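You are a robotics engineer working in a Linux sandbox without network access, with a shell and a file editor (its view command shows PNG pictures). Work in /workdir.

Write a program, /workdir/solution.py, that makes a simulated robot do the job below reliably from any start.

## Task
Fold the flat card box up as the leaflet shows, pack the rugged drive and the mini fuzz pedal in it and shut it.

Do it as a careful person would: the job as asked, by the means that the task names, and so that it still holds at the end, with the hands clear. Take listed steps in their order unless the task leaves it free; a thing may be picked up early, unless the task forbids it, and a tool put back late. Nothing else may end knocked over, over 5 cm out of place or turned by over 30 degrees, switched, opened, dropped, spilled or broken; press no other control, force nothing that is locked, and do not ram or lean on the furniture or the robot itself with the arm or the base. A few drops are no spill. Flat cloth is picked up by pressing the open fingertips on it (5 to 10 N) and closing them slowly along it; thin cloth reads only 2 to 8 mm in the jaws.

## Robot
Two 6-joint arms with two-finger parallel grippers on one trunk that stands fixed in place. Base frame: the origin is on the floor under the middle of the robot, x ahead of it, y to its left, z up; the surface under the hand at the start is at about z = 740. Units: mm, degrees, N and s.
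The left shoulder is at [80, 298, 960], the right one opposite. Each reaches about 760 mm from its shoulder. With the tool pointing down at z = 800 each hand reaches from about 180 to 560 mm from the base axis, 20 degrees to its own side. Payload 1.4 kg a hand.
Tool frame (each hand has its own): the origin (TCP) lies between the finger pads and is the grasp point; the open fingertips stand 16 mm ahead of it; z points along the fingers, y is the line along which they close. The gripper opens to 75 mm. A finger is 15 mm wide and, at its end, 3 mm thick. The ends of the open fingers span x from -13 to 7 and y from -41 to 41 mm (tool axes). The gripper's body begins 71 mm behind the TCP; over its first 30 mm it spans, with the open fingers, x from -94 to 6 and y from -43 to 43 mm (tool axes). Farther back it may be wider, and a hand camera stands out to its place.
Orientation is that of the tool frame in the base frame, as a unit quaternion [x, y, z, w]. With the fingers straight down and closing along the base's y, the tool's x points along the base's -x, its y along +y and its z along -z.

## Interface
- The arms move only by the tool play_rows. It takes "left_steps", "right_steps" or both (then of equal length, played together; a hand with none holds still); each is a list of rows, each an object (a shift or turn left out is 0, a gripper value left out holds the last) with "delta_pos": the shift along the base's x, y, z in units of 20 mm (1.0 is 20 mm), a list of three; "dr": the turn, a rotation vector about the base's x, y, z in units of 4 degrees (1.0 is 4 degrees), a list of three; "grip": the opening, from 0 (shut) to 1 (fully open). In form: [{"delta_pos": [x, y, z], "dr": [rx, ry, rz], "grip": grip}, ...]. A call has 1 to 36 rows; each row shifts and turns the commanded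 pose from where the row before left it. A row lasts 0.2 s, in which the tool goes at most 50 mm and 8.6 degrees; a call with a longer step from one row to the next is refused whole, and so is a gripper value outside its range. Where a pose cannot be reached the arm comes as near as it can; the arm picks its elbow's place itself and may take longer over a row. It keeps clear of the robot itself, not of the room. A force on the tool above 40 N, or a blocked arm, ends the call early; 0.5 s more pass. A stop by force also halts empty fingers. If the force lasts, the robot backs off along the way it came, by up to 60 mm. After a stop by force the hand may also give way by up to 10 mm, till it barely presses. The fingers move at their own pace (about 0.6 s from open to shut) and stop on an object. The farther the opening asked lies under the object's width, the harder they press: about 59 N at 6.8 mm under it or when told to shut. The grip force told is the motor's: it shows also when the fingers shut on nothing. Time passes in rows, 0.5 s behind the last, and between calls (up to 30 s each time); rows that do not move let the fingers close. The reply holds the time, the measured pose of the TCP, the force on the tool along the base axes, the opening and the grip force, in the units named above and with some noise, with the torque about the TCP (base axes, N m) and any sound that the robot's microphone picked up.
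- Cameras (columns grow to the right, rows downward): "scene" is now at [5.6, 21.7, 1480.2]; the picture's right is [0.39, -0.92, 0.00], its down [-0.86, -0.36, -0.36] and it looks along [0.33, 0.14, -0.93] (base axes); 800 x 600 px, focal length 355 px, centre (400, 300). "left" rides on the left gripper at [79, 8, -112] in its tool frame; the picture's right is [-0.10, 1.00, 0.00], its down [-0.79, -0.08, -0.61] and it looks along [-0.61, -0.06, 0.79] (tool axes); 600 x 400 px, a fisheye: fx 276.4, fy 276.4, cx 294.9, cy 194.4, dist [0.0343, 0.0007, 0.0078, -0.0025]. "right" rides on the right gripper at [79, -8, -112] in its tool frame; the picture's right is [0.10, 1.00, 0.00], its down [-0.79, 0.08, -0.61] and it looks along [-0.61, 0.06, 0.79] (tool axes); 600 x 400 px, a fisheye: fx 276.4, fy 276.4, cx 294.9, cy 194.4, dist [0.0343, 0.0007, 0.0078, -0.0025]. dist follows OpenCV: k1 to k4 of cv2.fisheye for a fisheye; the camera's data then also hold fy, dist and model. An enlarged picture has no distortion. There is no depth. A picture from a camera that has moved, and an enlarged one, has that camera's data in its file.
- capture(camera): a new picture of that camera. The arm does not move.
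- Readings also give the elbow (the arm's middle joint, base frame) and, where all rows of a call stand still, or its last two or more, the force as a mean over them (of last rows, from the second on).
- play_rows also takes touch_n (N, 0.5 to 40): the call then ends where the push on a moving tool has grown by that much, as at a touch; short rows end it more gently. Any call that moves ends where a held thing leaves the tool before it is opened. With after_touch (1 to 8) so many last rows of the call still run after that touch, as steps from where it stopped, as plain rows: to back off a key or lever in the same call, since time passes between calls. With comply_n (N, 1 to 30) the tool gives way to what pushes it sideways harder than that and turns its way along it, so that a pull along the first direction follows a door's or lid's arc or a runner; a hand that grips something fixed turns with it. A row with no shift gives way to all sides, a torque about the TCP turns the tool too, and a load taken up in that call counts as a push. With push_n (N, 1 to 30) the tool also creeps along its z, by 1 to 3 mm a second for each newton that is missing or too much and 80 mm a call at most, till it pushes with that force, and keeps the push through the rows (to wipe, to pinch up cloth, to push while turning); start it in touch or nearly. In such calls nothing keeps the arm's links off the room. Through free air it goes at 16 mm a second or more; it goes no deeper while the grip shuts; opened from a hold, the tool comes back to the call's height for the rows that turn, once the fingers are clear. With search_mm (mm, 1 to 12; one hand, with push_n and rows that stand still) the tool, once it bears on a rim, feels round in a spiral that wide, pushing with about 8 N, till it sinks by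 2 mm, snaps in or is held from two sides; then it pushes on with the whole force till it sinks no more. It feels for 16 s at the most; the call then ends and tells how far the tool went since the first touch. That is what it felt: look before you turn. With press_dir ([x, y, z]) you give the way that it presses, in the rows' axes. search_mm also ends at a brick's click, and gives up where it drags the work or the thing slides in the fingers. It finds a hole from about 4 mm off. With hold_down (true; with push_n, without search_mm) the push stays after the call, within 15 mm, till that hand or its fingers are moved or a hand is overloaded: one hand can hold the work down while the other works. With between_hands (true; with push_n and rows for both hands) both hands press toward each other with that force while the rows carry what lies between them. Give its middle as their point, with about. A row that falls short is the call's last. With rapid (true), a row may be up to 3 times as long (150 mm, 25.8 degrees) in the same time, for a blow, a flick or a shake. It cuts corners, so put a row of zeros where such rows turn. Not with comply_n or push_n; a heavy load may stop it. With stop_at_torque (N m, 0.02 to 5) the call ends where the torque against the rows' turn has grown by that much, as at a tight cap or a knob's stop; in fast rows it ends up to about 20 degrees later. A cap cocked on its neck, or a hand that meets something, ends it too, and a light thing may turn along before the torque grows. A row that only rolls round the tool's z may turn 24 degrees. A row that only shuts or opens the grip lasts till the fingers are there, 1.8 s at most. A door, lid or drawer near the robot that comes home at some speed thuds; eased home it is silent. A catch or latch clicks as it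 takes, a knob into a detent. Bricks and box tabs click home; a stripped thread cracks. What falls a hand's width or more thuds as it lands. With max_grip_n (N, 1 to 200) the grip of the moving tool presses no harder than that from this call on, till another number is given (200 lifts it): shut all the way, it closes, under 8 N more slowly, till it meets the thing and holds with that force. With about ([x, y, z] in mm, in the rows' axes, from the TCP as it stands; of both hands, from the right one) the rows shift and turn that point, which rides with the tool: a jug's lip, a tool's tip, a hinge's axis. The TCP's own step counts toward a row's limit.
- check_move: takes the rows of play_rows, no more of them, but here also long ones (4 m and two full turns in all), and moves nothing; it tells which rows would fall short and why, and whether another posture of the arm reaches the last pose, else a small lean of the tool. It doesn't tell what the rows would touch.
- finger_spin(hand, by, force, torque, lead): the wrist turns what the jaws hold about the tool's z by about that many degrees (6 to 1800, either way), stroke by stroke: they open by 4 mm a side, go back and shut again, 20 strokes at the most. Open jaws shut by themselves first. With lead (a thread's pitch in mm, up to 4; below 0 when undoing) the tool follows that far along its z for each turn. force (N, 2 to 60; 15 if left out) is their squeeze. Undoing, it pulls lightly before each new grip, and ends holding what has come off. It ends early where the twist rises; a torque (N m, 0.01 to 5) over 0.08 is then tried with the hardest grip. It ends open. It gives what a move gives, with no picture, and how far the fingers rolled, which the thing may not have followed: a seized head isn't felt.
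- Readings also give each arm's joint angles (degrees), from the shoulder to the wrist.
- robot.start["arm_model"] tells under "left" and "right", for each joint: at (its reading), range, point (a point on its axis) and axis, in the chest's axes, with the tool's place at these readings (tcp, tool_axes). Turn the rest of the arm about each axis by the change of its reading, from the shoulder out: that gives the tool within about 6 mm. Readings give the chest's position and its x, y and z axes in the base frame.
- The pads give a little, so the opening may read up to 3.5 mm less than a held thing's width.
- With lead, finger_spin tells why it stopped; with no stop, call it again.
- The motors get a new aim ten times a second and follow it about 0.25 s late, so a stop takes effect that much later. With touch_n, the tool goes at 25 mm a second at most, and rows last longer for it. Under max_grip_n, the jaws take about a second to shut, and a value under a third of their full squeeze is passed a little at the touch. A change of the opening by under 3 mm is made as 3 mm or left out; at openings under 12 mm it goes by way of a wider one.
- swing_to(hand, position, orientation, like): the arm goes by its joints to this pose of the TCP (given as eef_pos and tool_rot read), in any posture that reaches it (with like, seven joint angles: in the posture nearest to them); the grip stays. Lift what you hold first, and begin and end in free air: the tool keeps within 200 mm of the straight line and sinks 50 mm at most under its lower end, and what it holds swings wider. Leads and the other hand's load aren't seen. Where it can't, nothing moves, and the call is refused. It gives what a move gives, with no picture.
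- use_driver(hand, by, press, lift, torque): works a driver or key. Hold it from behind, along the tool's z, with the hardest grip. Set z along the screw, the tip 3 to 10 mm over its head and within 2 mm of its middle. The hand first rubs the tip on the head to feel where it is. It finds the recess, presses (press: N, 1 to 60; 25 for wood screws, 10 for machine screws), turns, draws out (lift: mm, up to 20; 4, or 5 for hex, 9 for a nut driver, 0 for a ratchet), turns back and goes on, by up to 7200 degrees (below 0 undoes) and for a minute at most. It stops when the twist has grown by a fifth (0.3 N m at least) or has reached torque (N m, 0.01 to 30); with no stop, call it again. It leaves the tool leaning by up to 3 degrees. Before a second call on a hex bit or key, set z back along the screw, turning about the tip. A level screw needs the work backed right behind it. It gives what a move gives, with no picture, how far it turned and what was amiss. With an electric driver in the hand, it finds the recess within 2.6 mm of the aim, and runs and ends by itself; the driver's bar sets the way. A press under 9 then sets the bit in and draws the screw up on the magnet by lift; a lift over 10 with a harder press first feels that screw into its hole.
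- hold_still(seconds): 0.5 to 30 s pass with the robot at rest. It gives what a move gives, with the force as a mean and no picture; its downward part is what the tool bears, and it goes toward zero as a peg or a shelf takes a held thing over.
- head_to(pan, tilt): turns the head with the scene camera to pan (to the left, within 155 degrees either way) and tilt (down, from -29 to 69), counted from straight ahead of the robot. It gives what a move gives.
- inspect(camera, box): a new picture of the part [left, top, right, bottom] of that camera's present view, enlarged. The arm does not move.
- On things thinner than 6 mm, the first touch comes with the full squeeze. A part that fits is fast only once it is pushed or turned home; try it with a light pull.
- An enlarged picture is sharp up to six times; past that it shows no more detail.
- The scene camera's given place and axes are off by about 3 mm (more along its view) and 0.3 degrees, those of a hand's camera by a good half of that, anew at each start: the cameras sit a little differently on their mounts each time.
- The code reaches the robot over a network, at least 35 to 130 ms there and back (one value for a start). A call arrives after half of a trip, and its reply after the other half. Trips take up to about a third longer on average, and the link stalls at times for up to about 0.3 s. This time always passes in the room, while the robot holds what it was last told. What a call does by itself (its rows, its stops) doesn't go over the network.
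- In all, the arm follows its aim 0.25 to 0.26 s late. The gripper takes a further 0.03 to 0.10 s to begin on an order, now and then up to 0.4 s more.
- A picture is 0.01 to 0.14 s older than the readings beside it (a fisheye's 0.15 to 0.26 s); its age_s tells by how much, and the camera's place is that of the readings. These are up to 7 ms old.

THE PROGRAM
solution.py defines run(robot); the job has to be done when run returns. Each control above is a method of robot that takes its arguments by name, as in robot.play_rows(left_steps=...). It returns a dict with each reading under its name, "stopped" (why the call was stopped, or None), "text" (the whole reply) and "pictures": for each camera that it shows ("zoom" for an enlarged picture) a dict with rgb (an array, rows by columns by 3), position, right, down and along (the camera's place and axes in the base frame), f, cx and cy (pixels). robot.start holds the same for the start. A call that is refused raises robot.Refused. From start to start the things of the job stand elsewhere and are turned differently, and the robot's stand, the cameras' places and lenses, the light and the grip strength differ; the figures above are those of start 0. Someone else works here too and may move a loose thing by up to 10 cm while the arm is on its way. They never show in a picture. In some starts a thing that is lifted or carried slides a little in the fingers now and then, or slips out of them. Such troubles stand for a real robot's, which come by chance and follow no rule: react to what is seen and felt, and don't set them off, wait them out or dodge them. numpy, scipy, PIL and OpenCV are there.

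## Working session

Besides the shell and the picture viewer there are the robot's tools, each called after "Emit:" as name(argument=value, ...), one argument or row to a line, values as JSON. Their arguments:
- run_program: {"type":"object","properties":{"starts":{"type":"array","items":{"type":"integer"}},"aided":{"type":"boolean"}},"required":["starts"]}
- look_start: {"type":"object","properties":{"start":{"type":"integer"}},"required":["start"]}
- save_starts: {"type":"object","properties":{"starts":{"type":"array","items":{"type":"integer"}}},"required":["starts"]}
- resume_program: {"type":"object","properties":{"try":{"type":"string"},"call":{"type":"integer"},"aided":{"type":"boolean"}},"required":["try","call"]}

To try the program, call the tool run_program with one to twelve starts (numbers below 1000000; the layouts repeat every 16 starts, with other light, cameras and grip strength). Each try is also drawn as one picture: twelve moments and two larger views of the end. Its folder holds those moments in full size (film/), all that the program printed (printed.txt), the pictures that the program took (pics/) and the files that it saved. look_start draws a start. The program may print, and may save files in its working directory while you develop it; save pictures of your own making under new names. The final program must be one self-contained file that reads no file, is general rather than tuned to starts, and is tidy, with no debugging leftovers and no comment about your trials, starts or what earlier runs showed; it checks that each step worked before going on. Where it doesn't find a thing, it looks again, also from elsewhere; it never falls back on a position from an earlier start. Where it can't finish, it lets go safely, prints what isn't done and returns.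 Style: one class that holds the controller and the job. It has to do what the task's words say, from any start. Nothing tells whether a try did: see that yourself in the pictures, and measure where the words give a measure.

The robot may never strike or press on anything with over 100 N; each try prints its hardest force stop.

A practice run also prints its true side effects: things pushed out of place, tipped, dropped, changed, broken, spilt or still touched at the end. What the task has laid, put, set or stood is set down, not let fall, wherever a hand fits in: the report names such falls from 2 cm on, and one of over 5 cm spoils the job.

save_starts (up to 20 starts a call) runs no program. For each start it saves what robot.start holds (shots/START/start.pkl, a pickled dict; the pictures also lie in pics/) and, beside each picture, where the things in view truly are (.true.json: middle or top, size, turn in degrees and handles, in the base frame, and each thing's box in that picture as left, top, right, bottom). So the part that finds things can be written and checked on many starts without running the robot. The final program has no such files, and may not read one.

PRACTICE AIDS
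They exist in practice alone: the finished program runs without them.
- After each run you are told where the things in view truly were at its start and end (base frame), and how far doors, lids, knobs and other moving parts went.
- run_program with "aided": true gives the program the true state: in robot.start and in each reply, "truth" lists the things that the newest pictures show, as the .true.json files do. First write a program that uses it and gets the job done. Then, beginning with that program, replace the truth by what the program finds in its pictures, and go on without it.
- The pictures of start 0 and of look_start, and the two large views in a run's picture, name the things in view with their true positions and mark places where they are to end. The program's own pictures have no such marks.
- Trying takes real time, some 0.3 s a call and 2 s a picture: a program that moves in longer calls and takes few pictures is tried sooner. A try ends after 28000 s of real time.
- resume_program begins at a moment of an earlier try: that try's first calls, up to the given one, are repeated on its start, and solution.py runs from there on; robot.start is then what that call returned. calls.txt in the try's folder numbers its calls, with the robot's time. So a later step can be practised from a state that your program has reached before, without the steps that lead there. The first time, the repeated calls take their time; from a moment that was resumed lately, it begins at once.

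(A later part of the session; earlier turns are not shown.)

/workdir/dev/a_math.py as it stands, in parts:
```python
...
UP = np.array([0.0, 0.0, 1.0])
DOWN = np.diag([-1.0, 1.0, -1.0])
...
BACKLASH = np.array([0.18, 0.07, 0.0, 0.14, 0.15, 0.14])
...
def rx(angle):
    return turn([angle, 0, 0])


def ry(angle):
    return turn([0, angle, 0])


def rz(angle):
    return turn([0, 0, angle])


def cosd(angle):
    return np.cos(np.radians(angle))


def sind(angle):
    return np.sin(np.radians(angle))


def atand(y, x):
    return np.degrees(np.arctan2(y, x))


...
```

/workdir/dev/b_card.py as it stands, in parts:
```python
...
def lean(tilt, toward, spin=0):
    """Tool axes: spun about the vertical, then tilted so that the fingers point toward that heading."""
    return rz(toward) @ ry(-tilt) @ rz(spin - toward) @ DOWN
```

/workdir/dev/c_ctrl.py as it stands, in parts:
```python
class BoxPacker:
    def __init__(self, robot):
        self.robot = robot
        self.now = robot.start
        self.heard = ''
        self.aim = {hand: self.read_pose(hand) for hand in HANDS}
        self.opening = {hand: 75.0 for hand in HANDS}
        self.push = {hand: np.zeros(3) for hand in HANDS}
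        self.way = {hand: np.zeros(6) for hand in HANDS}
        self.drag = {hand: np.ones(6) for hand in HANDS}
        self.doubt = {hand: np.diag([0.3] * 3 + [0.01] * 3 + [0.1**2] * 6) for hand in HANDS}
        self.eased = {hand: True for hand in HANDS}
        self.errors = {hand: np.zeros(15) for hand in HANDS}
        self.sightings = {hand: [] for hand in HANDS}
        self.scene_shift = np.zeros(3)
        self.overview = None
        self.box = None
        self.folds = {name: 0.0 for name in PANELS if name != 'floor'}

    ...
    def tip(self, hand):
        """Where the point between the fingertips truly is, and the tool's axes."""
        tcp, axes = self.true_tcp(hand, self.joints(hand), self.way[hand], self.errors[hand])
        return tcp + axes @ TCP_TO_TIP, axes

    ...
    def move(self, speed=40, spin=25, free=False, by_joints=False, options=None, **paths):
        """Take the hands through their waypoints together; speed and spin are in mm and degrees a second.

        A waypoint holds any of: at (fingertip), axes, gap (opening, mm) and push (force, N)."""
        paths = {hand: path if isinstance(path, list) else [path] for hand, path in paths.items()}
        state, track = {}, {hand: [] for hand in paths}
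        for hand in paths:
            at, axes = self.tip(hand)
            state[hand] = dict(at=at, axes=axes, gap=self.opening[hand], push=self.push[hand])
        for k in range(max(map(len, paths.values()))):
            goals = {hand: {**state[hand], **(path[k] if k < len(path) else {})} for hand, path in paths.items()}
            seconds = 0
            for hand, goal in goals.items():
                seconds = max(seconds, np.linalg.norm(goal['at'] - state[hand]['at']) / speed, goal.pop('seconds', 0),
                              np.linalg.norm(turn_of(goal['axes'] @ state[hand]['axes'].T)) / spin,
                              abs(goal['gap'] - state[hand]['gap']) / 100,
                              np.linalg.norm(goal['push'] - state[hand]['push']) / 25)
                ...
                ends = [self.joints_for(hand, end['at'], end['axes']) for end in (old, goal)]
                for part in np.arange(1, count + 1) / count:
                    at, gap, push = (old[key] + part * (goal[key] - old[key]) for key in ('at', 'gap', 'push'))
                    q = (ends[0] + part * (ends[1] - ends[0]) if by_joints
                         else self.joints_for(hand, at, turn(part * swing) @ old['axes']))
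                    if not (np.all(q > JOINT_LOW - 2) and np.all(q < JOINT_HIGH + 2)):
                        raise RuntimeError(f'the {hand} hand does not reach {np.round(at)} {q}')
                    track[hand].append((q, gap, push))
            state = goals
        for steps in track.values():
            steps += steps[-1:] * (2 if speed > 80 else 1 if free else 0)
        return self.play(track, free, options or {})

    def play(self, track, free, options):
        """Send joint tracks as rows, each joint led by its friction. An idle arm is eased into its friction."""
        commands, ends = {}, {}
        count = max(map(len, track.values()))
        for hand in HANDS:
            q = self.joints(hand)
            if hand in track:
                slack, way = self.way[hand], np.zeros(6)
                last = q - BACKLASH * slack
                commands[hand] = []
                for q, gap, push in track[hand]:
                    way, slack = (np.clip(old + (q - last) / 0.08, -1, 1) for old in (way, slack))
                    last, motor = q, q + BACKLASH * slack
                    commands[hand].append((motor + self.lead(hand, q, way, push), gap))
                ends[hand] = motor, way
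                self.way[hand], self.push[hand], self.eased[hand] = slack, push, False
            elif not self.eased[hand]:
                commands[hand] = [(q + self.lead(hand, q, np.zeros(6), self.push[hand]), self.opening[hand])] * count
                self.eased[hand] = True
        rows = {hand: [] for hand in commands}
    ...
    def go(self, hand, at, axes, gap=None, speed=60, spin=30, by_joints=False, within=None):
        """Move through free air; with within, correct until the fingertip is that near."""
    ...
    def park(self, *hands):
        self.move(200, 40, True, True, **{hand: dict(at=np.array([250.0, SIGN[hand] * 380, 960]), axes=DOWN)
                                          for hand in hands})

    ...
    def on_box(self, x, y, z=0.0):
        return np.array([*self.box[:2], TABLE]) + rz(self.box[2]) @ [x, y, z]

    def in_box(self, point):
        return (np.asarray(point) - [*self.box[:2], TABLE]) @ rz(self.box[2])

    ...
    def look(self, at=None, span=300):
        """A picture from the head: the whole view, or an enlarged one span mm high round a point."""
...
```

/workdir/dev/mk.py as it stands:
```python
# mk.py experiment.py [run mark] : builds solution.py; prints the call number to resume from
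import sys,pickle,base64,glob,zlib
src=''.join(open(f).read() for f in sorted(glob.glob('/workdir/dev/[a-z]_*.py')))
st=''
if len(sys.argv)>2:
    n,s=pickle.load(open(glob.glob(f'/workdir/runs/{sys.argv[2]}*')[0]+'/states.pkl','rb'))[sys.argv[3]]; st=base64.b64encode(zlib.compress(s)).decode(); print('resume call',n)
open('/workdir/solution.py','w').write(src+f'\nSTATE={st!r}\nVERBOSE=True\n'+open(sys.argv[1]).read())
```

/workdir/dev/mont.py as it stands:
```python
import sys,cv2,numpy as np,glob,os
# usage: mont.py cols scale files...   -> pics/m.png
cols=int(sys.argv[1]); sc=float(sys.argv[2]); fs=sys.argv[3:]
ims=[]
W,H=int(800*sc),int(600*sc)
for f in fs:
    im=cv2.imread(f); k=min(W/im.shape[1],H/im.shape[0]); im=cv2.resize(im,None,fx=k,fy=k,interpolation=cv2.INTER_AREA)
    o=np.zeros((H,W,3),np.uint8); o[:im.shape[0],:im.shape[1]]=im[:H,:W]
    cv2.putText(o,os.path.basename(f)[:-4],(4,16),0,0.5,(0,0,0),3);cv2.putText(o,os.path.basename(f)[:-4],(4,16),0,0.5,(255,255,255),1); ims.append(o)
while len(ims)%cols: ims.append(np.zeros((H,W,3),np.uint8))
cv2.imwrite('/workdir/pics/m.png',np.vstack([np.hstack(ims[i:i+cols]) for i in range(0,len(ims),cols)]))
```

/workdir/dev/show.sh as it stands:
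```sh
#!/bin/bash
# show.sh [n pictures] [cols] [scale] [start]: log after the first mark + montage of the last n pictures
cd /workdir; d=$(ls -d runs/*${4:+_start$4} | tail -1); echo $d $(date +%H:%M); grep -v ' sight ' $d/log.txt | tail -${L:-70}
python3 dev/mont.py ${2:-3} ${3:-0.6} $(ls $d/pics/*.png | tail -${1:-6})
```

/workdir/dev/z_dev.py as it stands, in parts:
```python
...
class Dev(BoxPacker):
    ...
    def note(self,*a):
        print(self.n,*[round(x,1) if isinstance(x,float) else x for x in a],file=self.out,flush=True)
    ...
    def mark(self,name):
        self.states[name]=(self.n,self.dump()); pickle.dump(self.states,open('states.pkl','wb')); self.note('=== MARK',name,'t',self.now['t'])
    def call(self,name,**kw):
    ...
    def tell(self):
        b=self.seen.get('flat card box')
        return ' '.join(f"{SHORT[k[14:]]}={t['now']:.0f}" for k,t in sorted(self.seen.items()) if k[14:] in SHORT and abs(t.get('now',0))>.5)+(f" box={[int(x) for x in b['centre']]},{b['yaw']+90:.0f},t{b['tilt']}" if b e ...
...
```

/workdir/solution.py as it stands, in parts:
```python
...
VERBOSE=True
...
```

```bash
cd /workdir && python3 - <<'EOF'
s=open('dev/c_ctrl.py').read()
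s=s.replace("""            at, axes = self.tip(hand)
            state[hand] = dict(at=at""","""            at, axes = self.planned[hand][:2] if self.push[hand].any() else self.tip(hand)
            state[hand] = dict(at=at""")
s=s.replace("""            state = goals
        for steps in""","""            state = goals
        for steps in""")
s=s.replace("""        return self.play(track, free, options or {})
""","""        reply = self.play(track, free, options or {})
        for hand, goal in state.items():
            self.planned[hand] = goal['at'], goal['axes'], track[hand][-1][0]
        return reply
""")
s=s.replace("""                last = q - BACKLASH * slack
""","""                last = q - BACKLASH * slack
                if self.push[hand].any():
                    last, way = self.planned[hand][2], slack * (not self.eased[hand])
""")
s=s.replace("""        self.way = {hand""","""        self.planned = {}
        self.way = {hand""")
open('dev/c_ctrl.py','w').write(s)
EOF
cat > dev/e6.py <<'EOF'
def experiment(d):
    global VERBOSE
    B=rz(d.box[2]); VERBOSE=False
    def ang(n='left side'):
        d.look(d.on_box(0,120,0),200); return d.seen.get('flat card box '+n,{}).get('now',-99)
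    first=True
    for tilt,f,roll in [(6,9,1),(6,9,1),(6,12,1),(6,9,0),(6,7,1)]:
        gap=55
        def W(y,z,a=0,**k):
            A=B@lean(tilt-a*roll,-90,0); return dict(at=d.on_box(0,y,z)-A[:,1]*gap/2,axes=A,**k)
        def fin(): return d.in_box(d.tip('left')[0]+d.tip('left')[1][:,1]*gap/2)[1:]
        def F(): return np.array(d.now['left_ft_force'])@B
        d.go('left',**W(143,30),gap=gap,speed=150 if first else 60,by_joints=first); first=False
        d.go('left',**W(140,7),speed=40)
        d.move(20,left=W(139,-1,push=-3*UP)); p0=fin()
        d.move(30,left=W(130,-1,push=B@[0,-f,-3],seconds=1.2)); d.note(tilt,f,roll,p0,fin(),F(),ang())
        r=fin()[0]-91.4
        def arc(a):
            t=min(.3*a,4)
            return W(91.4+r*cosd(a),43*sind(a)-1,a,push=B@[0,-f*cosd(a)-t*sind(a),-f*sind(a)+t*cosd(a)])
        for a in (4,8,14,20,26,32):
            d.move(6,8,left=arc(a)); b=ang(); d.note('   ',a,fin(),F(),b)
            if a>4 and -1<b<2: break
        d.move(left=dict(push=.01*UP)); d.go('left',**W(145,30))
        a=ang(); d.note('rest',a)
        if a>4: break
EOF
python3 dev/mk.py dev/e6.py 012 held
```

```text
resume call 58
```

Emit:
resume_program(
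  try="012_start2",
  call=58,
  aided=true,
)

```text
start 2: the program ran to its end; ended at 108 s after 20 calls; force stops 0; side effects: post box is still touched; picture: runs/016_start2/film.png
truly, at the start (base frame, mm): flat card box middle [430.0, 100.0, 741.0], turned -83.0 degrees; rugged drive middle [468.0, -135.0, 749.0], turned 177.0 degrees; flat card box inside top [432.0, 100.0, 743.0], turned -83.0 degrees; mini fuzz pedal middle [333.0, -101.0, 756.0], turned -61.0 degrees; folded teal t-shirt middle [414.0, 507.0, 771.0], turned -89.0 degrees; folded teal t-shirt middle [423.0, 512.0, 750.0], turned -91.0 degrees; cleaner bottle cap middle [291.0, -370.0, 748.0], turned 90.0 degrees; caddy middle [414.0, -550.0, 766.0], turned -90.0 degrees; duster middle [436.0, -294.0, 756.0], its own corners [[422.0, -178.0, 742.0], [363.0, -267.0, 741.0], [352.0, -387.0, 741.0], [504.0, -300.0, 741.0]], 29% lying open; head cleaner bottle middle [545.0, -385.0, 780.0], turned -90.0 degrees; cracked roller middle [375.0, -750.0, 747.0], turned -90.0 degrees; flat card box left front ear middle [327.0, 201.0, 741.0], turned to -0.0 degrees (shut 90.0, open 0.0); swab tube middle [550.0, -265.0, 780.0], turned -90.0 degrees; flat card box left side middle [417.0, 212.0, 741.0], turned to 0.0 degrees (shut 90.0, open 0.0); teal t-shirt middle [699.0, 520.0, 775.0], its own corners (two of the hem, then the upper outer ends) [[618.0, 525.0, 742.0], [694.0, 543.0, 741.0], [715.0, 422.0, 741.0], [638.0, 593.0, 743.0]], the middle of its top edge [790.0, 468.0, 742.0], 17% lying open; flat card box left back ear middle [504.0, 222.0, 741.0], turned to 0.0 degrees (shut 90.0, open 0.0)
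truly, at the end (base frame, mm): flat card box middle [430.0, 98.0, 741.0], turned -83.0 degrees; rugged drive middle [468.0, -135.0, 749.0], turned 177.0 degrees; flat card box inside top [432.0, 99.0, 743.0], turned -83.0 degrees; mini fuzz pedal middle [333.0, -101.0, 756.0], turned -61.0 degrees; flat card box right side middle [444.0, -14.0, 742.0], turned to 0.5 degrees (shut 90.0, open 0.0); flat card box left side middle [417.0, 211.0, 743.0], turned to 5.2 degrees (shut 90.0, open 0.0); flat card box right front ear middle [354.0, -24.0, 742.0], turned to 0.0 degrees (shut 90.0, open 0.0); flat card box left front ear middle [327.0, 200.0, 743.0], turned to -0.0 degrees (shut 90.0, open 0.0); flat card box left back ear middle [504.0, 221.0, 743.0], turned to 0.0 degrees (shut 90.0, open 0.0); flat card box right back ear middle [531.0, -3.0, 742.0], turned to 0.1 degrees (shut 90.0, open 0.0); flat card box front wall middle [343.0, 88.0, 742.0], turned to 0.0 degrees (shut 90.0, open 0.0); flat card box back wall middle [518.0, 109.0, 742.0], turned to 0.2 degrees (shut 90.0, open 0.0); flat card box wall top middle [318.0, 85.0, 742.0], turned to -0.0 degrees (shut 90.0, open 0.0); flat card box inner wall middle [294.0, 82.0, 742.0], turned to -0.0 degrees (shut 90.0, open 0.0); flat card box left lid wing middle [591.0, 221.0, 742.0], turned to -0.0 degrees (shut 90.0, open 0.0); flat card box right lid wing middle [615.0, 17.0, 742.0], turned to 0.0 degrees (shut 90.0, open 0.0)
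truly, parts that move: flat card box left front ear turns from 90 (shut) to 0 (open) degrees: -0 at the start, -0 to -0 on the way, -0 at the end; flat card box left side turns from 90 (shut) to 0 (open) degrees: 0 at the start, 0 to 22.2 on the way, 5.2 at the end; flat card box left back ear turns from 90 (shut) to 0 (open) degrees: 0 at the start, 0 to 0 on the way, 0 at the end; flat card box inner wall turns from 90 (shut) to 0 (open) degrees: -0 at the start, -0 to -0 on the way, -0 at the end; flat card box wall top turns from 90 (shut) to 0 (open) degrees: -0 at the start, -0 to -0 on the way, -0 at the end; flat card box right side turns from 90 (shut) to 0 (open) degrees: 0 at the start, 0 to 0.5 on the way, 0.5 at the end; flat card box right front ear turns from 90 (shut) to 0 (open) degrees: -0 at the start, -0 to -0 on the way, 0 at the end; flat card box front wall turns from 90 (shut) to 0 (open) degrees: -0 at the start, -0 to -0 on the way, 0 at the end
```

```bash
cd /workdir && dev/show.sh 6 3 0.5
```

```text
runs/016_start2 04:33
63 6 9 1 [140.7  -1.6] [129.6  -1.5] [-8.7 12.6  4.1] -0.0
65     4 [128.5   0.9] [-10.1  13.3   0.6] 3.7
67     8 [128.    4.3] [-9.7 14.   0.1] 7.5
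69     14 [126.8   9.7] [-10.9  14.8   0. ] 13.4
71     20 [124.4  14.3] [-9.8 15.4  2.7] 22.2
73     26 [72.9 11.9] [-9.5  6.3  2. ] 5.2
75     32 [71.2 16.2] [-9.1  7.3  5.9] 5.2
78 rest 5.2
78 === MARK end t 107.8
```

```bash
cd /workdir
cat > dev/e7.py <<'EOF'
def experiment(d):
    global VERBOSE
    B=rz(d.box[2]); VERBOSE=False
    def ang(n='left side'):
        d.look(d.on_box(0,100,0),250); t=d.seen.get('flat card box '+n,{}); return t.get('now',-99)
    gap=60
    def W(y,z,tilt=40,**k):
        A=B@lean(tilt,-90,0); return dict(at=d.on_box(0,y,z)-A[:,1]*gap/2,axes=A,**k)
    def fin(): return d.in_box(d.tip('left')[0]+d.tip('left')[1][:,1]*gap/2)[1:]
    def F(): return np.array(d.now['left_ft_force'])@B
    d.go('left',**W(143,30),gap=gap); d.go('left',**W(140,7),speed=40)
    d.move(20,left=W(139,0,push=-2*UP))
    d.move(30,left=W(128,0,push=B@[0,-3,-2],seconds=1.2)); d.note(fin(),F(),ang())
    def arc(a,r=33): return W(91.4+r*cosd(a)+2*sind(a),1+r*sind(a),push=0*UP)
    last=0
    for top in (30,60,90,110,125,140):
        d.move(25,left=[arc(a) for a in np.arange(last+10,top+1,5)]); b=ang(); p=fin(); f=F()
        t=d.seen.get('flat card box left side'); 
        last=max(0,top-60)
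        d.move(25,left=[arc(a) for a in np.arange(top-15,last-1,-15)]); d.note(top,p,f,b,'rest',ang(),fin(),F(), t and t['centre'])
        if top==90: d.mark('s90')
    d.call('hold_still',seconds=20); d.note(ang())
    d.note(d.truth['flat card box left side'],d.truth['flat card box'])
EOF
python3 dev/mk.py dev/e7.py 016 end
```

```text
resume call 78
```

Emit:
resume_program(
  try="016_start2",
  call=78,
  aided=true,
)

```text
start 2: the program ran to its end; ended at 173 s after 31 calls; force stops 0; side effects: post box is still touched; post box left side is still touched; picture: runs/017_start2/film.png
truly, at the start (base frame, mm): flat card box middle [430.0, 100.0, 741.0], turned -83.0 degrees; rugged drive middle [468.0, -135.0, 749.0], turned 177.0 degrees; flat card box inside top [432.0, 100.0, 743.0], turned -83.0 degrees; mini fuzz pedal middle [333.0, -101.0, 756.0], turned -61.0 degrees; folded teal t-shirt middle [414.0, 507.0, 771.0], turned -89.0 degrees; folded teal t-shirt middle [423.0, 512.0, 750.0], turned -91.0 degrees; cleaner bottle cap middle [291.0, -370.0, 748.0], turned 90.0 degrees; caddy middle [414.0, -550.0, 766.0], turned -90.0 degrees; duster middle [436.0, -294.0, 756.0], its own corners [[422.0, -178.0, 742.0], [363.0, -267.0, 741.0], [352.0, -387.0, 741.0], [504.0, -300.0, 741.0]], 29% lying open; head cleaner bottle middle [545.0, -385.0, 780.0], turned -90.0 degrees; cracked roller middle [375.0, -750.0, 747.0], turned -90.0 degrees; flat card box left front ear middle [327.0, 201.0, 741.0], turned to -0.0 degrees (shut 90.0, open 0.0); swab tube middle [550.0, -265.0, 780.0], turned -90.0 degrees; flat card box left side middle [417.0, 212.0, 741.0], turned to 0.0 degrees (shut 90.0, open 0.0); teal t-shirt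 middle [699.0, 520.0, 775.0], its own corners (two of the hem, then the upper outer ends) [[618.0, 525.0, 742.0], [694.0, 543.0, 741.0], [715.0, 422.0, 741.0], [638.0, 593.0, 743.0]], the middle of its top edge [790.0, 468.0, 742.0], 17% lying open; flat card box left back ear middle [504.0, 222.0, 741.0], turned to 0.0 degrees (shut 90.0, open 0.0)
truly, at the end (base frame, mm): flat card box middle [431.0, 96.0, 744.0], turned -83.0 degrees; rugged drive middle [468.0, -135.0, 749.0], turned 177.0 degrees; flat card box inside top [433.0, 97.0, 746.0], turned -83.0 degrees; mini fuzz pedal middle [333.0, -101.0, 756.0], turned -61.0 degrees; flat card box left side middle [419.0, 201.0, 764.0], turned to 47.2 degrees (shut 90.0, open 0.0); flat card box right side middle [444.0, -16.0, 741.0], turned to 2.0 degrees (shut 90.0, open 0.0); flat card box left front ear middle [329.0, 191.0, 764.0], turned to -0.0 degrees (shut 90.0, open 0.0); flat card box right front ear middle [354.0, -26.0, 742.0], turned to 0.1 degrees (shut 90.0, open 0.0); flat card box left back ear middle [506.0, 211.0, 764.0], turned to 0.0 degrees (shut 90.0, open 0.0); flat card box right back ear middle [531.0, -6.0, 742.0], turned to 0.1 degrees (shut 90.0, open 0.0); flat card box front wall middle [343.0, 86.0, 744.0], turned to 0.2 degrees (shut 90.0, open 0.0); flat card box back wall middle [519.0, 106.0, 745.0], turned to 0.6 degrees (shut 90.0, open 0.0); flat card box wall top middle [319.0, 83.0, 745.0], turned to -0.0 degrees (shut 90.0, open 0.0); flat card box inner wall middle [294.0, 81.0, 745.0], turned to -0.0 degrees (shut 90.0, open 0.0); flat card box right lid wing middle [616.0, 14.0, 742.0], turned to 0.3 degrees (shut 90.0, open 0.0); flat card box left lid wing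 middle [592.0, 219.0, 749.0], turned to -0.0 degrees (shut 90.0, open 0.0)
truly, parts that move: flat card box left front ear turns from 90 (shut) to 0 (open) degrees: -0 at the start, -0 to -0 on the way, -0 at the end; flat card box left side turns from 90 (shut) to 0 (open) degrees: 0 at the start, 0 to 56 on the way, 47.2 at the end; flat card box left back ear turns from 90 (shut) to 0 (open) degrees: 0 at the start, 0 to 0 on the way, 0 at the end; flat card box inner wall turns from 90 (shut) to 0 (open) degrees: -0 at the start, -0 to -0 on the way, -0 at the end; flat card box wall top turns from 90 (shut) to 0 (open) degrees: -0 at the start, -0 to -0 on the way, -0 at the end; flat card box right side turns from 90 (shut) to 0 (open) degrees: 0 at the start, 0 to 2 on the way, 2 at the end; flat card box right front ear turns from 90 (shut) to 0 (open) degrees: -0 at the start, -0 to 0.1 on the way, 0.1 at the end; flat card box front wall turns from 90 (shut) to 0 (open) degrees: -0 at the start, -0 to 0.2 on the way, 0.2 at the end
```

```bash
cd /workdir && dev/show.sh 6 3 0.5
```

```text
runs/017_start2 04:35
83 [129.3  -0. ] [ 6.8  5.1 -1.2] 5.6
87 30 [127.7   8.7] [ 2.4  2.  -6.5] 15.8 rest 7.5 [128.1   0.4] [-0.6  0.9  4.4] [417.0, 210.0, 748.0]
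91 60 [124.6  16.9] [ 2.   4.1 -8.7] 22.3 rest 8.7 [127.4   0.1] [-1.8  0.4  4.8] [417.0, 209.0, 755.0]
95 90 [121.7  17.9] [ 4.8  7.2 -6.8] 25.0 rest 18.9 [126.2  12. ] [ 0.4 -0.   1.8] [418.0, 208.0, 755.0]
95 === MARK s90 t 130.8
99 110 [116.8  16.4] [2.9 9.3 3. ] 34.1 rest 33.0 [119.4  20.3] [-6.1 -1.  -0.1] [418.0, 206.0, 754.0]
103 125 [103.5  21. ] [0.2 8.9 7.2] 52.4 rest 44.8 [111.  23.] [-8.7 -0.4  0. ] [419.0, 201.0, 759.0]
107 140 [93.8 11.4] [0.2 7.8 3.5] 56.0 rest 47.1 [103.6  21.1] [-2.7 -0.5 -6.1] [419.0, 200.0, 759.0]
109 47.2
109 {'name': 'flat card box left side', 'centre': [419.0, 201.0, 764.0], 'moves': 'turns', 'axis': [0.99, 0.11, 0.0], 'pivot': [421.0, 187.0, 747.0], 'now': 47.2, 'shut_open': [90.0, 0.0]} {'name': 'flat card box', 'centre': [431.0, 96.0, 744.0], 'size': [183.0, 133.0, 3.0], 'yaw': -83.0, 'tilt': 2, 'foot_top_z': [740.0, 749.0]}
109 === MARK end t 173.2
```

View /workdir/pics/m.png

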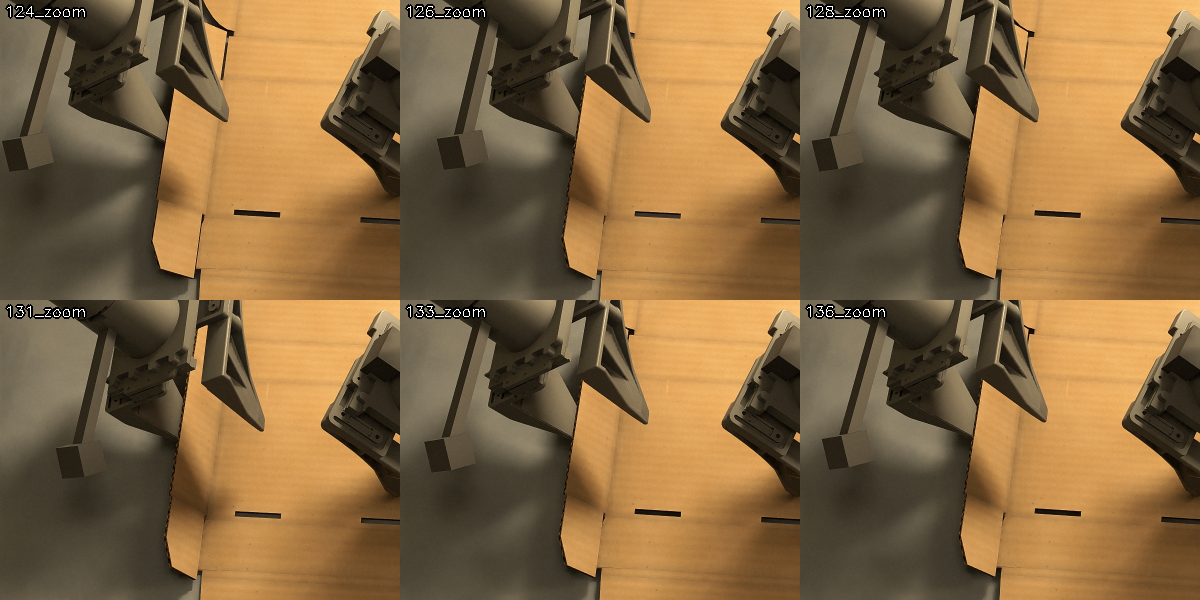

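```bash
cd /workdir && cat > dev/e7.py <<'EOF'
def experiment(d):
    global VERBOSE
    B=rz(d.box[2]); VERBOSE=False
    d.box+=[1,-4,0]
    def ang(n='left side'):
        d.look(d.on_box(0,60,0),300); return d.tell()
    def W(a,r=22,**k):
        return dict(at=d.on_box(0,91.4+r*cosd(a),1.5+r*sind(a)),axes=B@lean(90-a,-90,0),**k)
    def fin():
        p,A=d.tip('left'); z=A[:,2]@B; return d.in_box(p),round(atand(-z[2],-z[1]),1),d.now['left_gripper_width']
    def F(): return np.array(d.now['left_ft_force'])@B
    d.move(25,left=W(47,gap=0,seconds=2)); d.note(*fin(),F(),ang())
    d.go('right',d.tip('right')[0]+[0,-30,80],d.tip('right')[1]); d.park('right')
    d.move(left=W(47,push=-5*UP)); d.note(*fin(),F(),ang())
    d.mark('pinched')
    last=47
    for top in (70,90,110,125,140):
        d.move(25,left=[W(a,push=-5*UP) for a in np.linspace(last,top,4)[1:]]); d.note(top,*fin(),F(),ang())
        last=top-17
        d.move(25,left=[W(last,push=0*UP),dict(gap=30)]); d.note('   rest',ang())
        if top==110:
            d.call('hold_still',seconds=25); d.note('   later',ang())
        d.move(left=W(last,gap=0,seconds=1))
EOF
python3 dev/mk.py dev/e7.py 017 end
```

```text
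resume call 109
```

Emit:
resume_program(
  try="017_start2",
  call=109,
  aided=true,
)

```text
start 2: the program ran to its end; ended at 176 s after 2 calls; force stops 0; side effects: post box is still touched; post box left side is still touched; picture: runs/018_start2/film.png
truly, at the start (base frame, mm): flat card box middle [430.0, 100.0, 741.0], turned -83.0 degrees; rugged drive middle [468.0, -135.0, 749.0], turned 177.0 degrees; flat card box inside top [432.0, 100.0, 743.0], turned -83.0 degrees; mini fuzz pedal middle [333.0, -101.0, 756.0], turned -61.0 degrees; folded teal t-shirt middle [414.0, 507.0, 771.0], turned -89.0 degrees; folded teal t-shirt middle [423.0, 512.0, 750.0], turned -91.0 degrees; cleaner bottle cap middle [291.0, -370.0, 748.0], turned 90.0 degrees; caddy middle [414.0, -550.0, 766.0], turned -90.0 degrees; duster middle [436.0, -294.0, 756.0], its own corners [[422.0, -178.0, 742.0], [363.0, -267.0, 741.0], [352.0, -387.0, 741.0], [504.0, -300.0, 741.0]], 29% lying open; head cleaner bottle middle [545.0, -385.0, 780.0], turned -90.0 degrees; cracked roller middle [375.0, -750.0, 747.0], turned -90.0 degrees; flat card box left front ear middle [327.0, 201.0, 741.0], turned to -0.0 degrees (shut 90.0, open 0.0); swab tube middle [550.0, -265.0, 780.0], turned -90.0 degrees; flat card box left side middle [417.0, 212.0, 741.0], turned to 0.0 degrees (shut 90.0, open 0.0); teal t-shirt middle [699.0, 520.0, 775.0], its own corners (two of the hem, then the upper outer ends) [[618.0, 525.0, 742.0], [694.0, 543.0, 741.0], [715.0, 422.0, 741.0], [638.0, 593.0, 743.0]], the middle of its top edge [790.0, 468.0, 742.0], 17% lying open; flat card box left back ear middle [504.0, 222.0, 741.0], turned to 0.0 degrees (shut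 90.0, open 0.0)
truly, at the end (base frame, mm): flat card box middle [431.0, 96.0, 741.0], turned -83.0 degrees; rugged drive middle [468.0, -135.0, 749.0], turned 177.0 degrees; flat card box inside top [433.0, 97.0, 743.0], turned -83.0 degrees; mini fuzz pedal middle [333.0, -101.0, 756.0], turned -61.0 degrees; flat card box left side middle [419.0, 202.0, 757.0], turned to 46.6 degrees (shut 90.0, open 0.0); flat card box right side middle [444.0, -16.0, 742.0], turned to 1.5 degrees (shut 90.0, open 0.0); flat card box left front ear middle [329.0, 192.0, 757.0], turned to -0.0 degrees (shut 90.0, open 0.0); flat card box right front ear middle [354.0, -26.0, 742.0], turned to 0.1 degrees (shut 90.0, open 0.0); flat card box left back ear middle [506.0, 212.0, 757.0], turned to 0.0 degrees (shut 90.0, open 0.0); flat card box right back ear middle [531.0, -6.0, 742.0], turned to 0.1 degrees (shut 90.0, open 0.0); flat card box front wall middle [343.0, 86.0, 742.0], turned to 0.2 degrees (shut 90.0, open 0.0); flat card box back wall middle [519.0, 106.0, 741.0], turned to 0.1 degrees (shut 90.0, open 0.0); flat card box wall top middle [319.0, 83.0, 742.0], turned to -0.0 degrees (shut 90.0, open 0.0); flat card box inner wall middle [294.0, 81.0, 742.0], turned to -0.0 degrees (shut 90.0, open 0.0); flat card box left lid wing middle [592.0, 219.0, 742.0], turned to -0.0 degrees (shut 90.0, open 0.0); flat card box right lid wing middle [616.0, 14.0, 742.0], turned to 0.3 degrees (shut 90.0, open 0.0)
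truly, parts that move: flat card box left front ear turns from 90 (shut) to 0 (open) degrees: -0 at the start, -0 to -0 on the way, -0 at the end; flat card box left side turns from 90 (shut) to 0 (open) degrees: 0 at the start, 0 to 56 on the way, 46.6 at the end; flat card box left back ear turns from 90 (shut) to 0 (open) degrees: 0 at the start, 0 to 0 on the way, 0 at the end; flat card box right side turns from 90 (shut) to 0 (open) degrees: 0.5 at the start, 0.5 to 2 on the way, 1.5 at the end; flat card box right front ear turns from 90 (shut) to 0 (open) degrees: 0 at the start, 0 to 0.1 on the way, 0.1 at the end; flat card box right back ear turns from 90 (shut) to 0 (open) degrees: 0.1 at the start, 0.1 to 0.1 on the way, 0.1 at the end; flat card box front wall turns from 90 (shut) to 0 (open) degrees: 0 at the start, 0 to 0.2 on the way, 0.2 at the end; flat card box back wall turns from 90 (shut) to 0 (open) degrees: 0.2 at the start, 0.1 to 0.6 on the way, 0.1 at the end
EXC
```

```bash
cd /workdir && dev/show.sh 12 4 0.4
```

```text
runs/018_start2 04:37
111 [ -1.6 107.8  17.1] 47.3 2.2 [-8.3 -0.4  5.1] ls=47 rs=2 box=[431, 96, 741],7,t0
111 Traceback (most recent call last):
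  File "solution.py", line 552, in run
    try: experiment(d)
         ~~~~~~~~~~^^^
  File "solution.py", line 570, in experiment
    d.go('right',d.tip('right')[0]+[0,-30,80],d.tip('right')[1]); d.park('right')
    ~~~~^^^^^^^^^^^^^^^^^^^^^^^^^^^^^^^^^^^^^^^^^^^^^^^^^^^^^^^^
  File "solution.py", line 360, in go
    self.move(speed, spin, True, by_joints, **{hand: dict(point)})
    ~~~~~~~~~^^^^^^^^^^^^^^^^^^^^^^^^^^^^^^^^^^^^^^^^^^^^^^^^^^^^^
  File "solution.py", line 533, in move
    r=super().move(*a,**kw)
  File "solution.py", line 277, in move
    at, axes = self.planned[hand][:2] if self.push[hand].any() else self.tip(hand)
               ~~~~~~~~~~~~^^^^^^
KeyError: 'right'

111 === MARK end t 175.9
```

View /workdir/pics/m.png

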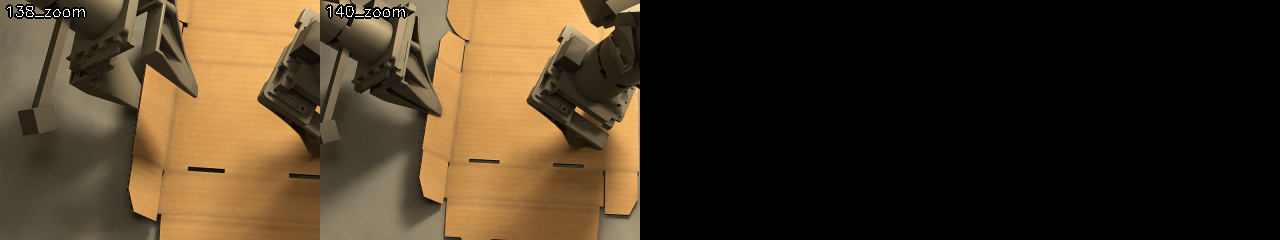

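```bash
cd /workdir && sed -i "s/    d.box+=\[1,-4,0\]/    d.box+=[1,-4,0]; d.planned['right']=(*d.tip('right'),d.joints('right'))/" dev/e7.py && python3 dev/mk.py dev/e7.py 017 end
```

```text
resume call 109
```

Emit:
resume_program(
  try="017_start2",
  call=109,
  aided=true,
)

```text
start 2: the program ran to its end; ended at 234 s after 28 calls; force stops 0; side effects: post box left side is still touched; picture: runs/019_start2/film.png
truly, at the start (base frame, mm): flat card box middle [430.0, 100.0, 741.0], turned -83.0 degrees; rugged drive middle [468.0, -135.0, 749.0], turned 177.0 degrees; flat card box inside top [432.0, 100.0, 743.0], turned -83.0 degrees; mini fuzz pedal middle [333.0, -101.0, 756.0], turned -61.0 degrees; folded teal t-shirt middle [414.0, 507.0, 771.0], turned -89.0 degrees; folded teal t-shirt middle [423.0, 512.0, 750.0], turned -91.0 degrees; cleaner bottle cap middle [291.0, -370.0, 748.0], turned 90.0 degrees; caddy middle [414.0, -550.0, 766.0], turned -90.0 degrees; duster middle [436.0, -294.0, 756.0], its own corners [[422.0, -178.0, 742.0], [363.0, -267.0, 741.0], [352.0, -387.0, 741.0], [504.0, -300.0, 741.0]], 29% lying open; head cleaner bottle middle [545.0, -385.0, 780.0], turned -90.0 degrees; cracked roller middle [375.0, -750.0, 747.0], turned -90.0 degrees; flat card box left front ear middle [327.0, 201.0, 741.0], turned to -0.0 degrees (shut 90.0, open 0.0); swab tube middle [550.0, -265.0, 780.0], turned -90.0 degrees; flat card box left side middle [417.0, 212.0, 741.0], turned to 0.0 degrees (shut 90.0, open 0.0); teal t-shirt middle [699.0, 520.0, 775.0], its own corners (two of the hem, then the upper outer ends) [[618.0, 525.0, 742.0], [694.0, 543.0, 741.0], [715.0, 422.0, 741.0], [638.0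, 593.0, 743.0]], the middle of its top edge [790.0, 468.0, 742.0], 17% lying open; flat card box left back ear middle [504.0, 222.0, 741.0], turned to 0.0 degrees (shut 90.0, open 0.0)
truly, at the end (base frame, mm): flat card box middle [438.0, 69.0, 741.0], turned -84.0 degrees; rugged drive middle [468.0, -135.0, 749.0], turned 177.0 degrees; flat card box inside top [440.0, 69.0, 743.0], turned -84.0 degrees; mini fuzz pedal middle [333.0, -111.0, 756.0], turned -70.0 degrees; flat card box left side middle [427.0, 165.0, 763.0], turned to 76.6 degrees (shut 90.0, open 0.0); flat card box left front ear middle [338.0, 155.0, 762.0], turned to -0.0 degrees (shut 90.0, open 0.0); flat card box left back ear middle [514.0, 175.0, 762.0], turned to 0.0 degrees (shut 90.0, open 0.0); flat card box front wall middle [350.0, 59.0, 742.0], turned to 0.2 degrees (shut 90.0, open 0.0); flat card box back wall middle [526.0, 79.0, 741.0], turned to 0.0 degrees (shut 90.0, open 0.0); flat card box wall top middle [326.0, 56.0, 742.0], turned to -0.0 degrees (shut 90.0, open 0.0); flat card box inner wall middle [301.0, 54.0, 742.0], turned to -0.0 degrees (shut 90.0, open 0.0); flat card box left lid wing middle [600.0, 191.0, 742.0], turned to 0.0 degrees (shut 90.0, open 0.0); flat card box lid middle [608.0, 88.0, 742.0], turned to -0.0 degrees (shut 90.0, open 0.0); flat card box right side middle [451.0, -44.0, 742.0], turned to 0.6 degrees (shut 90.0, open 0.0); flat card box right front ear middle [361.0, -53.0, 742.0], turned to 0.1 degrees (shut 90.0, open 0.0); cleaner bottle cap middle [291.0, -370.0, 748.0], turned 90.0 degrees
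truly, parts that move: flat card box left front ear turns from 90 (shut) to 0 (open) degrees: -0 at the start, -0 to -0 on the way, -0 at the end; flat card box left side turns from 90 (shut) to 0 (open) degrees: 0 at the start, 0 to 95.1 on the way, 76.6 at the end; flat card box left back ear turns from 90 (shut) to 0 (open) degrees: 0 at the start, 0 to 0 on the way, 0 at the end; flat card box right side turns from 90 (shut) to 0 (open) degrees: 2 at the start, 0.6 to 2 on the way, 0.6 at the end; flat card box right front ear turns from 90 (shut) to 0 (open) degrees: 0.1 at the start, 0.1 to 0.2 on the way, 0.1 at the end; flat card box right back ear turns from 90 (shut) to 0 (open) degrees: 0.1 at the start, 0.1 to 0.1 on the way, 0.1 at the end; flat card box front wall turns from 90 (shut) to 0 (open) degrees: 0.2 at the start, 0.2 to 0.3 on the way, 0.2 at the end; flat card box back wall turns from 90 (shut) to 0 (open) degrees: 0.6 at the start, -0.4 to 0.6 on the way, 0 at the end
EXC
```

```bash
cd /workdir && dev/show.sh 8 4 0.4
```

```text
runs/019_start2 04:39
111 [ -1.6 107.8  17.1] 47.3 2.2 [-8.3 -0.4  5.1] ls=47 rs=2 box=[431, 96, 741],7,t0
115 [ -2.4 106.7  16.4] 47.3 2.1 [4.8 0.  3.9] ls=46 rs=1 box=[430, 94, 741],6,t0
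115 === MARK pinched t 182.6
117 70 [ 1.4 97.1 21.4] 69.2 2.2 [-0.7  1.4 -0.4] ls=69 rs=1 box=[432, 93, 741],6,t0
119    rest ls=33 rs=1 box=[433, 91, 742],7,t0
122 90 [ 3.8 81.5 31.9] 87.6 2.1 [-6.   3.8 10.3] ls=87 rs=1 box=[436, 85, 741],7,t0
124    rest ls=43 rs=1 box=[437, 82, 742],7,t0
127 110 [ 4.7 67.9 37.2] 106.2 2.5 [-5.1  3.1 13.2] ls=95 rs=1 box=[436, 75, 741],6,t0
129    rest ls=48 rs=1 box=[437, 76, 741],8,t0
131    later ls=48 rs=1 box=[437, 76, 741],8,t0
134 125 [ 5.5 75.7 35.4] 123.9 6.2 [-4.8  5.9 13.2] ls=74 rs=1 box=[439, 71, 741],6,t0
136    rest ls=40 rs=1 box=[438, 70, 742],7,t0
137 Traceback (most recent call last):
  File "solution.py", line 552, in run
    try: experiment(d)
         ~~~~~~~~~~^^^
  File "solution.py", line 575, in experiment
    d.move(25,left=[W(a,push=-5*UP) for a in np.linspace(last,top,4)[1:]]); d.note(top,*fin(),F(),ang())
    ~~~~~~^^^^^^^^^^^^^^^^^^^^^^^^^^^^^^^^^^^^^^^^^^^^^^^^^^^^^^^^^^^^^^^^
  File "solution.py", line 533, in move
    r=super().move(*a,**kw)
  File "solution.py", line 297, in move
    raise RuntimeError(f'the {hand} hand does not reach {np.round(at)} {q}')
RuntimeError: the left hand does not reach [420. 166. 757.] [ 30.6  80.9  34.5  97.  124.5  51.7]

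137 === MARK end t 233.5
```

View /workdir/pics/m.png

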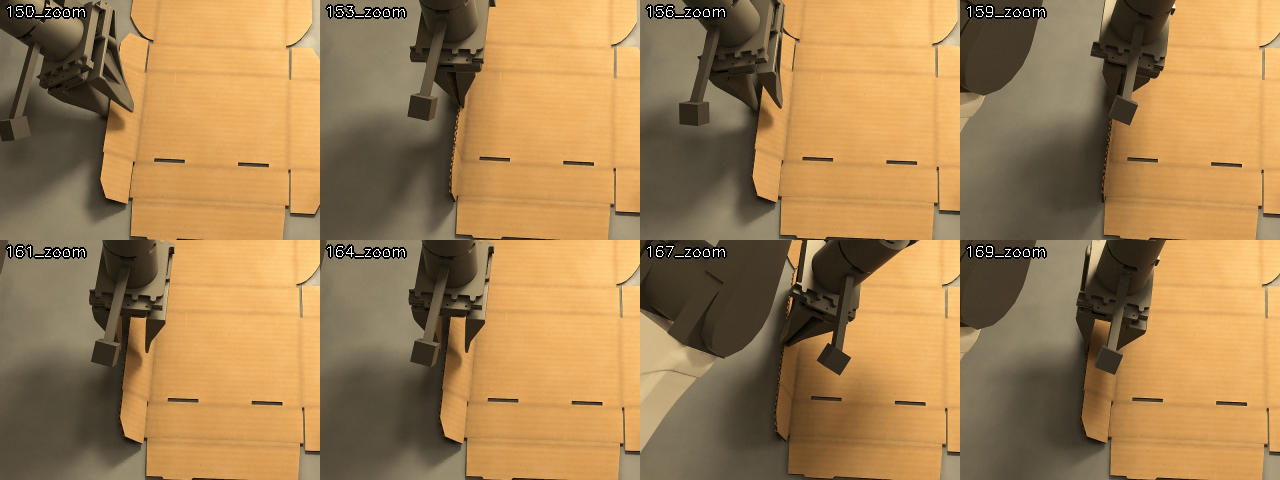

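```bash
cd /workdir && cat > dev/e7.py <<'EOF'
def experiment(d):
    global VERBOSE
    B=rz(d.box[2]); VERBOSE=False
    def ang(n='left side'):
        d.look(d.on_box(0,60,0),300); d.call('capture',camera='left') if 'flat card box left side' not in d.seen else 0; return d.tell()
    def W(a,r=22,**k):
        return dict(at=d.on_box(0,91.4+r*cosd(a),1.5+r*sind(a)),axes=B@rx(a-90)@ry(-np.clip((a-47)/3,0,15))@DOWN,**k)
    def fin():
        p,A=d.tip('left'); z=A[:,2]@B; return d.in_box(p),round(atand(-z[2],-z[1]),1),d.now['left_gripper_width']
    def F(): return np.array(d.now['left_ft_force'])@B,np.array(d.now['left_wrist_torque'])@B*10
    last=47
    for top in (70,90,100,110,120,130):
        d.move(25,left=[W(a,push=-5*UP) for a in np.linspace(last,top,4)[1:]]); d.note(top,*fin(),*F(),ang()); last=top
    d.mark('over')
    d.move(25,left=[W(a,push=-1*UP) for a in np.linspace(last,70,6)[1:]]); d.move(left=dict(gap=30,push=0*UP)); d.note('   rest',ang())
    d.call('hold_still',seconds=25); d.note('   later',ang())
    d.move(left=W(70,gap=0,seconds=1))
    d.move(25,left=[W(a,push=-5*UP) for a in np.linspace(70,130,7)[1:]]); d.note(top,*fin(),*F(),ang())
    d.call('hold_still',seconds=30); d.note(top,*fin(),*F(),ang())
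    d.move(25,left=[W(a,push=-1*UP) for a in np.linspace(last,75,6)[1:]]); d.move(left=dict(gap=30,push=0*UP)); d.note('   rest',ang())
EOF
python3 dev/mk.py dev/e7.py 019 pinched
```

```text
resume call 115
```

Emit:
resume_program(
  try="019_start2",
  call=115,
  aided=true,
)

```text
start 2: the program ran to its end; ended at 263 s after 25 calls; force stops 0; side effects: none; picture: runs/020_start2/film.png
truly, at the start (base frame, mm): flat card box middle [430.0, 100.0, 741.0], turned -83.0 degrees; rugged drive middle [468.0, -135.0, 749.0], turned 177.0 degrees; flat card box inside top [432.0, 100.0, 743.0], turned -83.0 degrees; mini fuzz pedal middle [333.0, -101.0, 756.0], turned -61.0 degrees; folded teal t-shirt middle [414.0, 507.0, 771.0], turned -89.0 degrees; folded teal t-shirt middle [423.0, 512.0, 750.0], turned -91.0 degrees; cleaner bottle cap middle [291.0, -370.0, 748.0], turned 90.0 degrees; caddy middle [414.0, -550.0, 766.0], turned -90.0 degrees; duster middle [436.0, -294.0, 756.0], its own corners [[422.0, -178.0, 742.0], [363.0, -267.0, 741.0], [352.0, -387.0, 741.0], [504.0, -300.0, 741.0]], 29% lying open; head cleaner bottle middle [545.0, -385.0, 780.0], turned -90.0 degrees; cracked roller middle [375.0, -750.0, 747.0], turned -90.0 degrees; flat card box left front ear middle [327.0, 201.0, 741.0], turned to -0.0 degrees (shut 90.0, open 0.0); swab tube middle [550.0, -265.0, 780.0], turned -90.0 degrees; flat card box left side middle [417.0, 212.0, 741.0], turned to 0.0 degrees (shut 90.0, open 0.0); teal t-shirt middle [699.0, 520.0, 775.0], its own corners (two of the hem, then the upper outer ends) [[618.0, 525.0, 742.0], [694.0, 543.0, 741.0], [715.0, 422.0, 741.0], [638.0, 593.0, 743.0]], the middle of its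 top edge [790.0, 468.0, 742.0], 17% lying open; flat card box left back ear middle [504.0, 222.0, 741.0], turned to 0.0 degrees (shut 90.0, open 0.0)
truly, at the end (base frame, mm): flat card box middle [432.0, 99.0, 742.0], turned -84.0 degrees; rugged drive middle [468.0, -135.0, 749.0], turned 177.0 degrees; flat card box inside top [433.0, 99.0, 743.0], turned -84.0 degrees; mini fuzz pedal middle [333.0, -101.0, 756.0], turned -61.0 degrees; flat card box left side middle [422.0, 195.0, 762.0], turned to 75.2 degrees (shut 90.0, open 0.0); flat card box left front ear middle [332.0, 187.0, 762.0], turned to -1.4 degrees (shut 90.0, open 0.0); flat card box left back ear middle [509.0, 204.0, 762.0], turned to 0.2 degrees (shut 90.0, open 0.0); flat card box front wall middle [344.0, 90.0, 742.0], turned to 0.9 degrees (shut 90.0, open 0.0); flat card box back wall middle [520.0, 108.0, 742.0], turned to -0.0 degrees (shut 90.0, open 0.0); flat card box wall top middle [319.0, 87.0, 742.0], turned to 1.3 degrees (shut 90.0, open 0.0); flat card box inner wall middle [295.0, 84.0, 743.0], turned to -0.0 degrees (shut 90.0, open 0.0); flat card box left lid wing middle [594.0, 220.0, 742.0], turned to 0.0 degrees (shut 90.0, open 0.0); flat card box lid middle [602.0, 117.0, 742.0], turned to 0.0 degrees (shut 90.0, open 0.0); flat card box right side middle [444.0, -14.0, 742.0], turned to 0.7 degrees (shut 90.0, open 0.0); flat card box right front ear middle [354.0, -23.0, 742.0], turned to 1.3 degrees (shut 90.0, open 0.0); cleaner bottle cap middle [291.0, -370.0, 748.0], turned 90.0 degrees
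truly, parts that move: flat card box left front ear turns from 90 (shut) to 0 (open) degrees: -0 at the start, -1.9 to -0 on the way, -1.4 at the end; flat card box left side turns from 90 (shut) to 0 (open) degrees: 0 at the start, 0 to 129.4 on the way, 75.2 at the end; flat card box left back ear turns from 90 (shut) to 0 (open) degrees: 0 at the start, 0 to 0.2 on the way, 0.2 at the end; flat card box right side turns from 90 (shut) to 0 (open) degrees: 2 at the start, 0.7 to 2 on the way, 0.7 at the end; flat card box right front ear turns from 90 (shut) to 0 (open) degrees: 0.1 at the start, 0.1 to 2.5 on the way, 1.3 at the end; flat card box right back ear turns from 90 (shut) to 0 (open) degrees: 0.1 at the start, 0.1 to 1.1 on the way, 1.1 at the end; flat card box front wall turns from 90 (shut) to 0 (open) degrees: 0.2 at the start, 0.2 to 2.7 on the way, 0.9 at the end; flat card box back wall turns from 90 (shut) to 0 (open) degrees: 0.6 at the start, -1.3 to 3.1 on the way, -0 at the end
```

```bash
cd /workdir && dev/show.sh 8 4 0.4
```

```text
runs/020_start2 04:41
117 70 [-9.1 97.  24.2] 68.5 2.2 [9.4 1.2 4. ] [-3.2  7.3 -2. ] B=-1 F=2 ls=68 rf=2 rs=1 box=[430, 92, 744],10,t3
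119 90 [-6.1 84.2 26.6] 87.5 2.2 [-5.6  2.3  8.3] [-3.   5.1 -0.6] B=-1 F=3 lf=-2 ls=87 rf=2 rs=1 box=[427, 87, 745],7,t3
121 100 [-5.5 77.9 25.4] 97.0 2.2 [-5.7  3.6  8.8] [-2.8  4.5 -0.4] B=-1 F=2 lf=-1 ls=97 rf=2 rs=1 box=[424, 85, 744],6,t2
123 110 [-4.9 73.3 23.4] 107.0 2.2 [-4.7  3.1  9.1] [-2.6  4.8  0.2] B=-1 F=2 lf=-1 ls=107 rf=1 rs=1 box=[423, 84, 743],5,t1
125 120 [-4.5 69.3 21.4] 116.9 2.2 [-4.4  3.6  9.2] [-1.8  4.9  1.2] F=1 lf=-1 ls=117 rf=1 rs=1 box=[422, 83, 742],4,t1
127 130 [-4.8 65.6 19.3] 126.6 2.2 [-6.1  5.   9.2] [-1.7  5.2  1.2] F=1 lf=-1 ls=127 rf=1 rs=1 box=[422, 83, 742],4,t0
127 === MARK over t 192.2
130    rest F=1 lf=-1 ls=66 rf=1 rs=1 box=[432, 101, 742],6,t0
132    later F=1 lf=-1 ls=66 rf=1 rs=1 box=[432, 101, 742],6,t0
135 130 [-2.6 70.7 18. ] 128.1 2.1 [-5.   5.6  8. ] [-0.9  4.2 -0.1] B=-1 F=1 lf=-1 ls=129 rb=1 rf=1 rs=1 T=1 box=[423, 88, 743],2,t1
137 130 [-2.9 71.8 18. ] 128.8 2.2 [-2.9  3.1  7.5] [-1.   4.   0.1] B=-1 F=1 lf=-1 ls=129 rb=1 rf=1 rs=1 T=1 box=[423, 89, 743],2,t1
140    rest F=1 lf=-1 ls=75 rf=1 rs=1 T=1 box=[432, 99, 742],6,t0
140 === MARK end t 262.9
```

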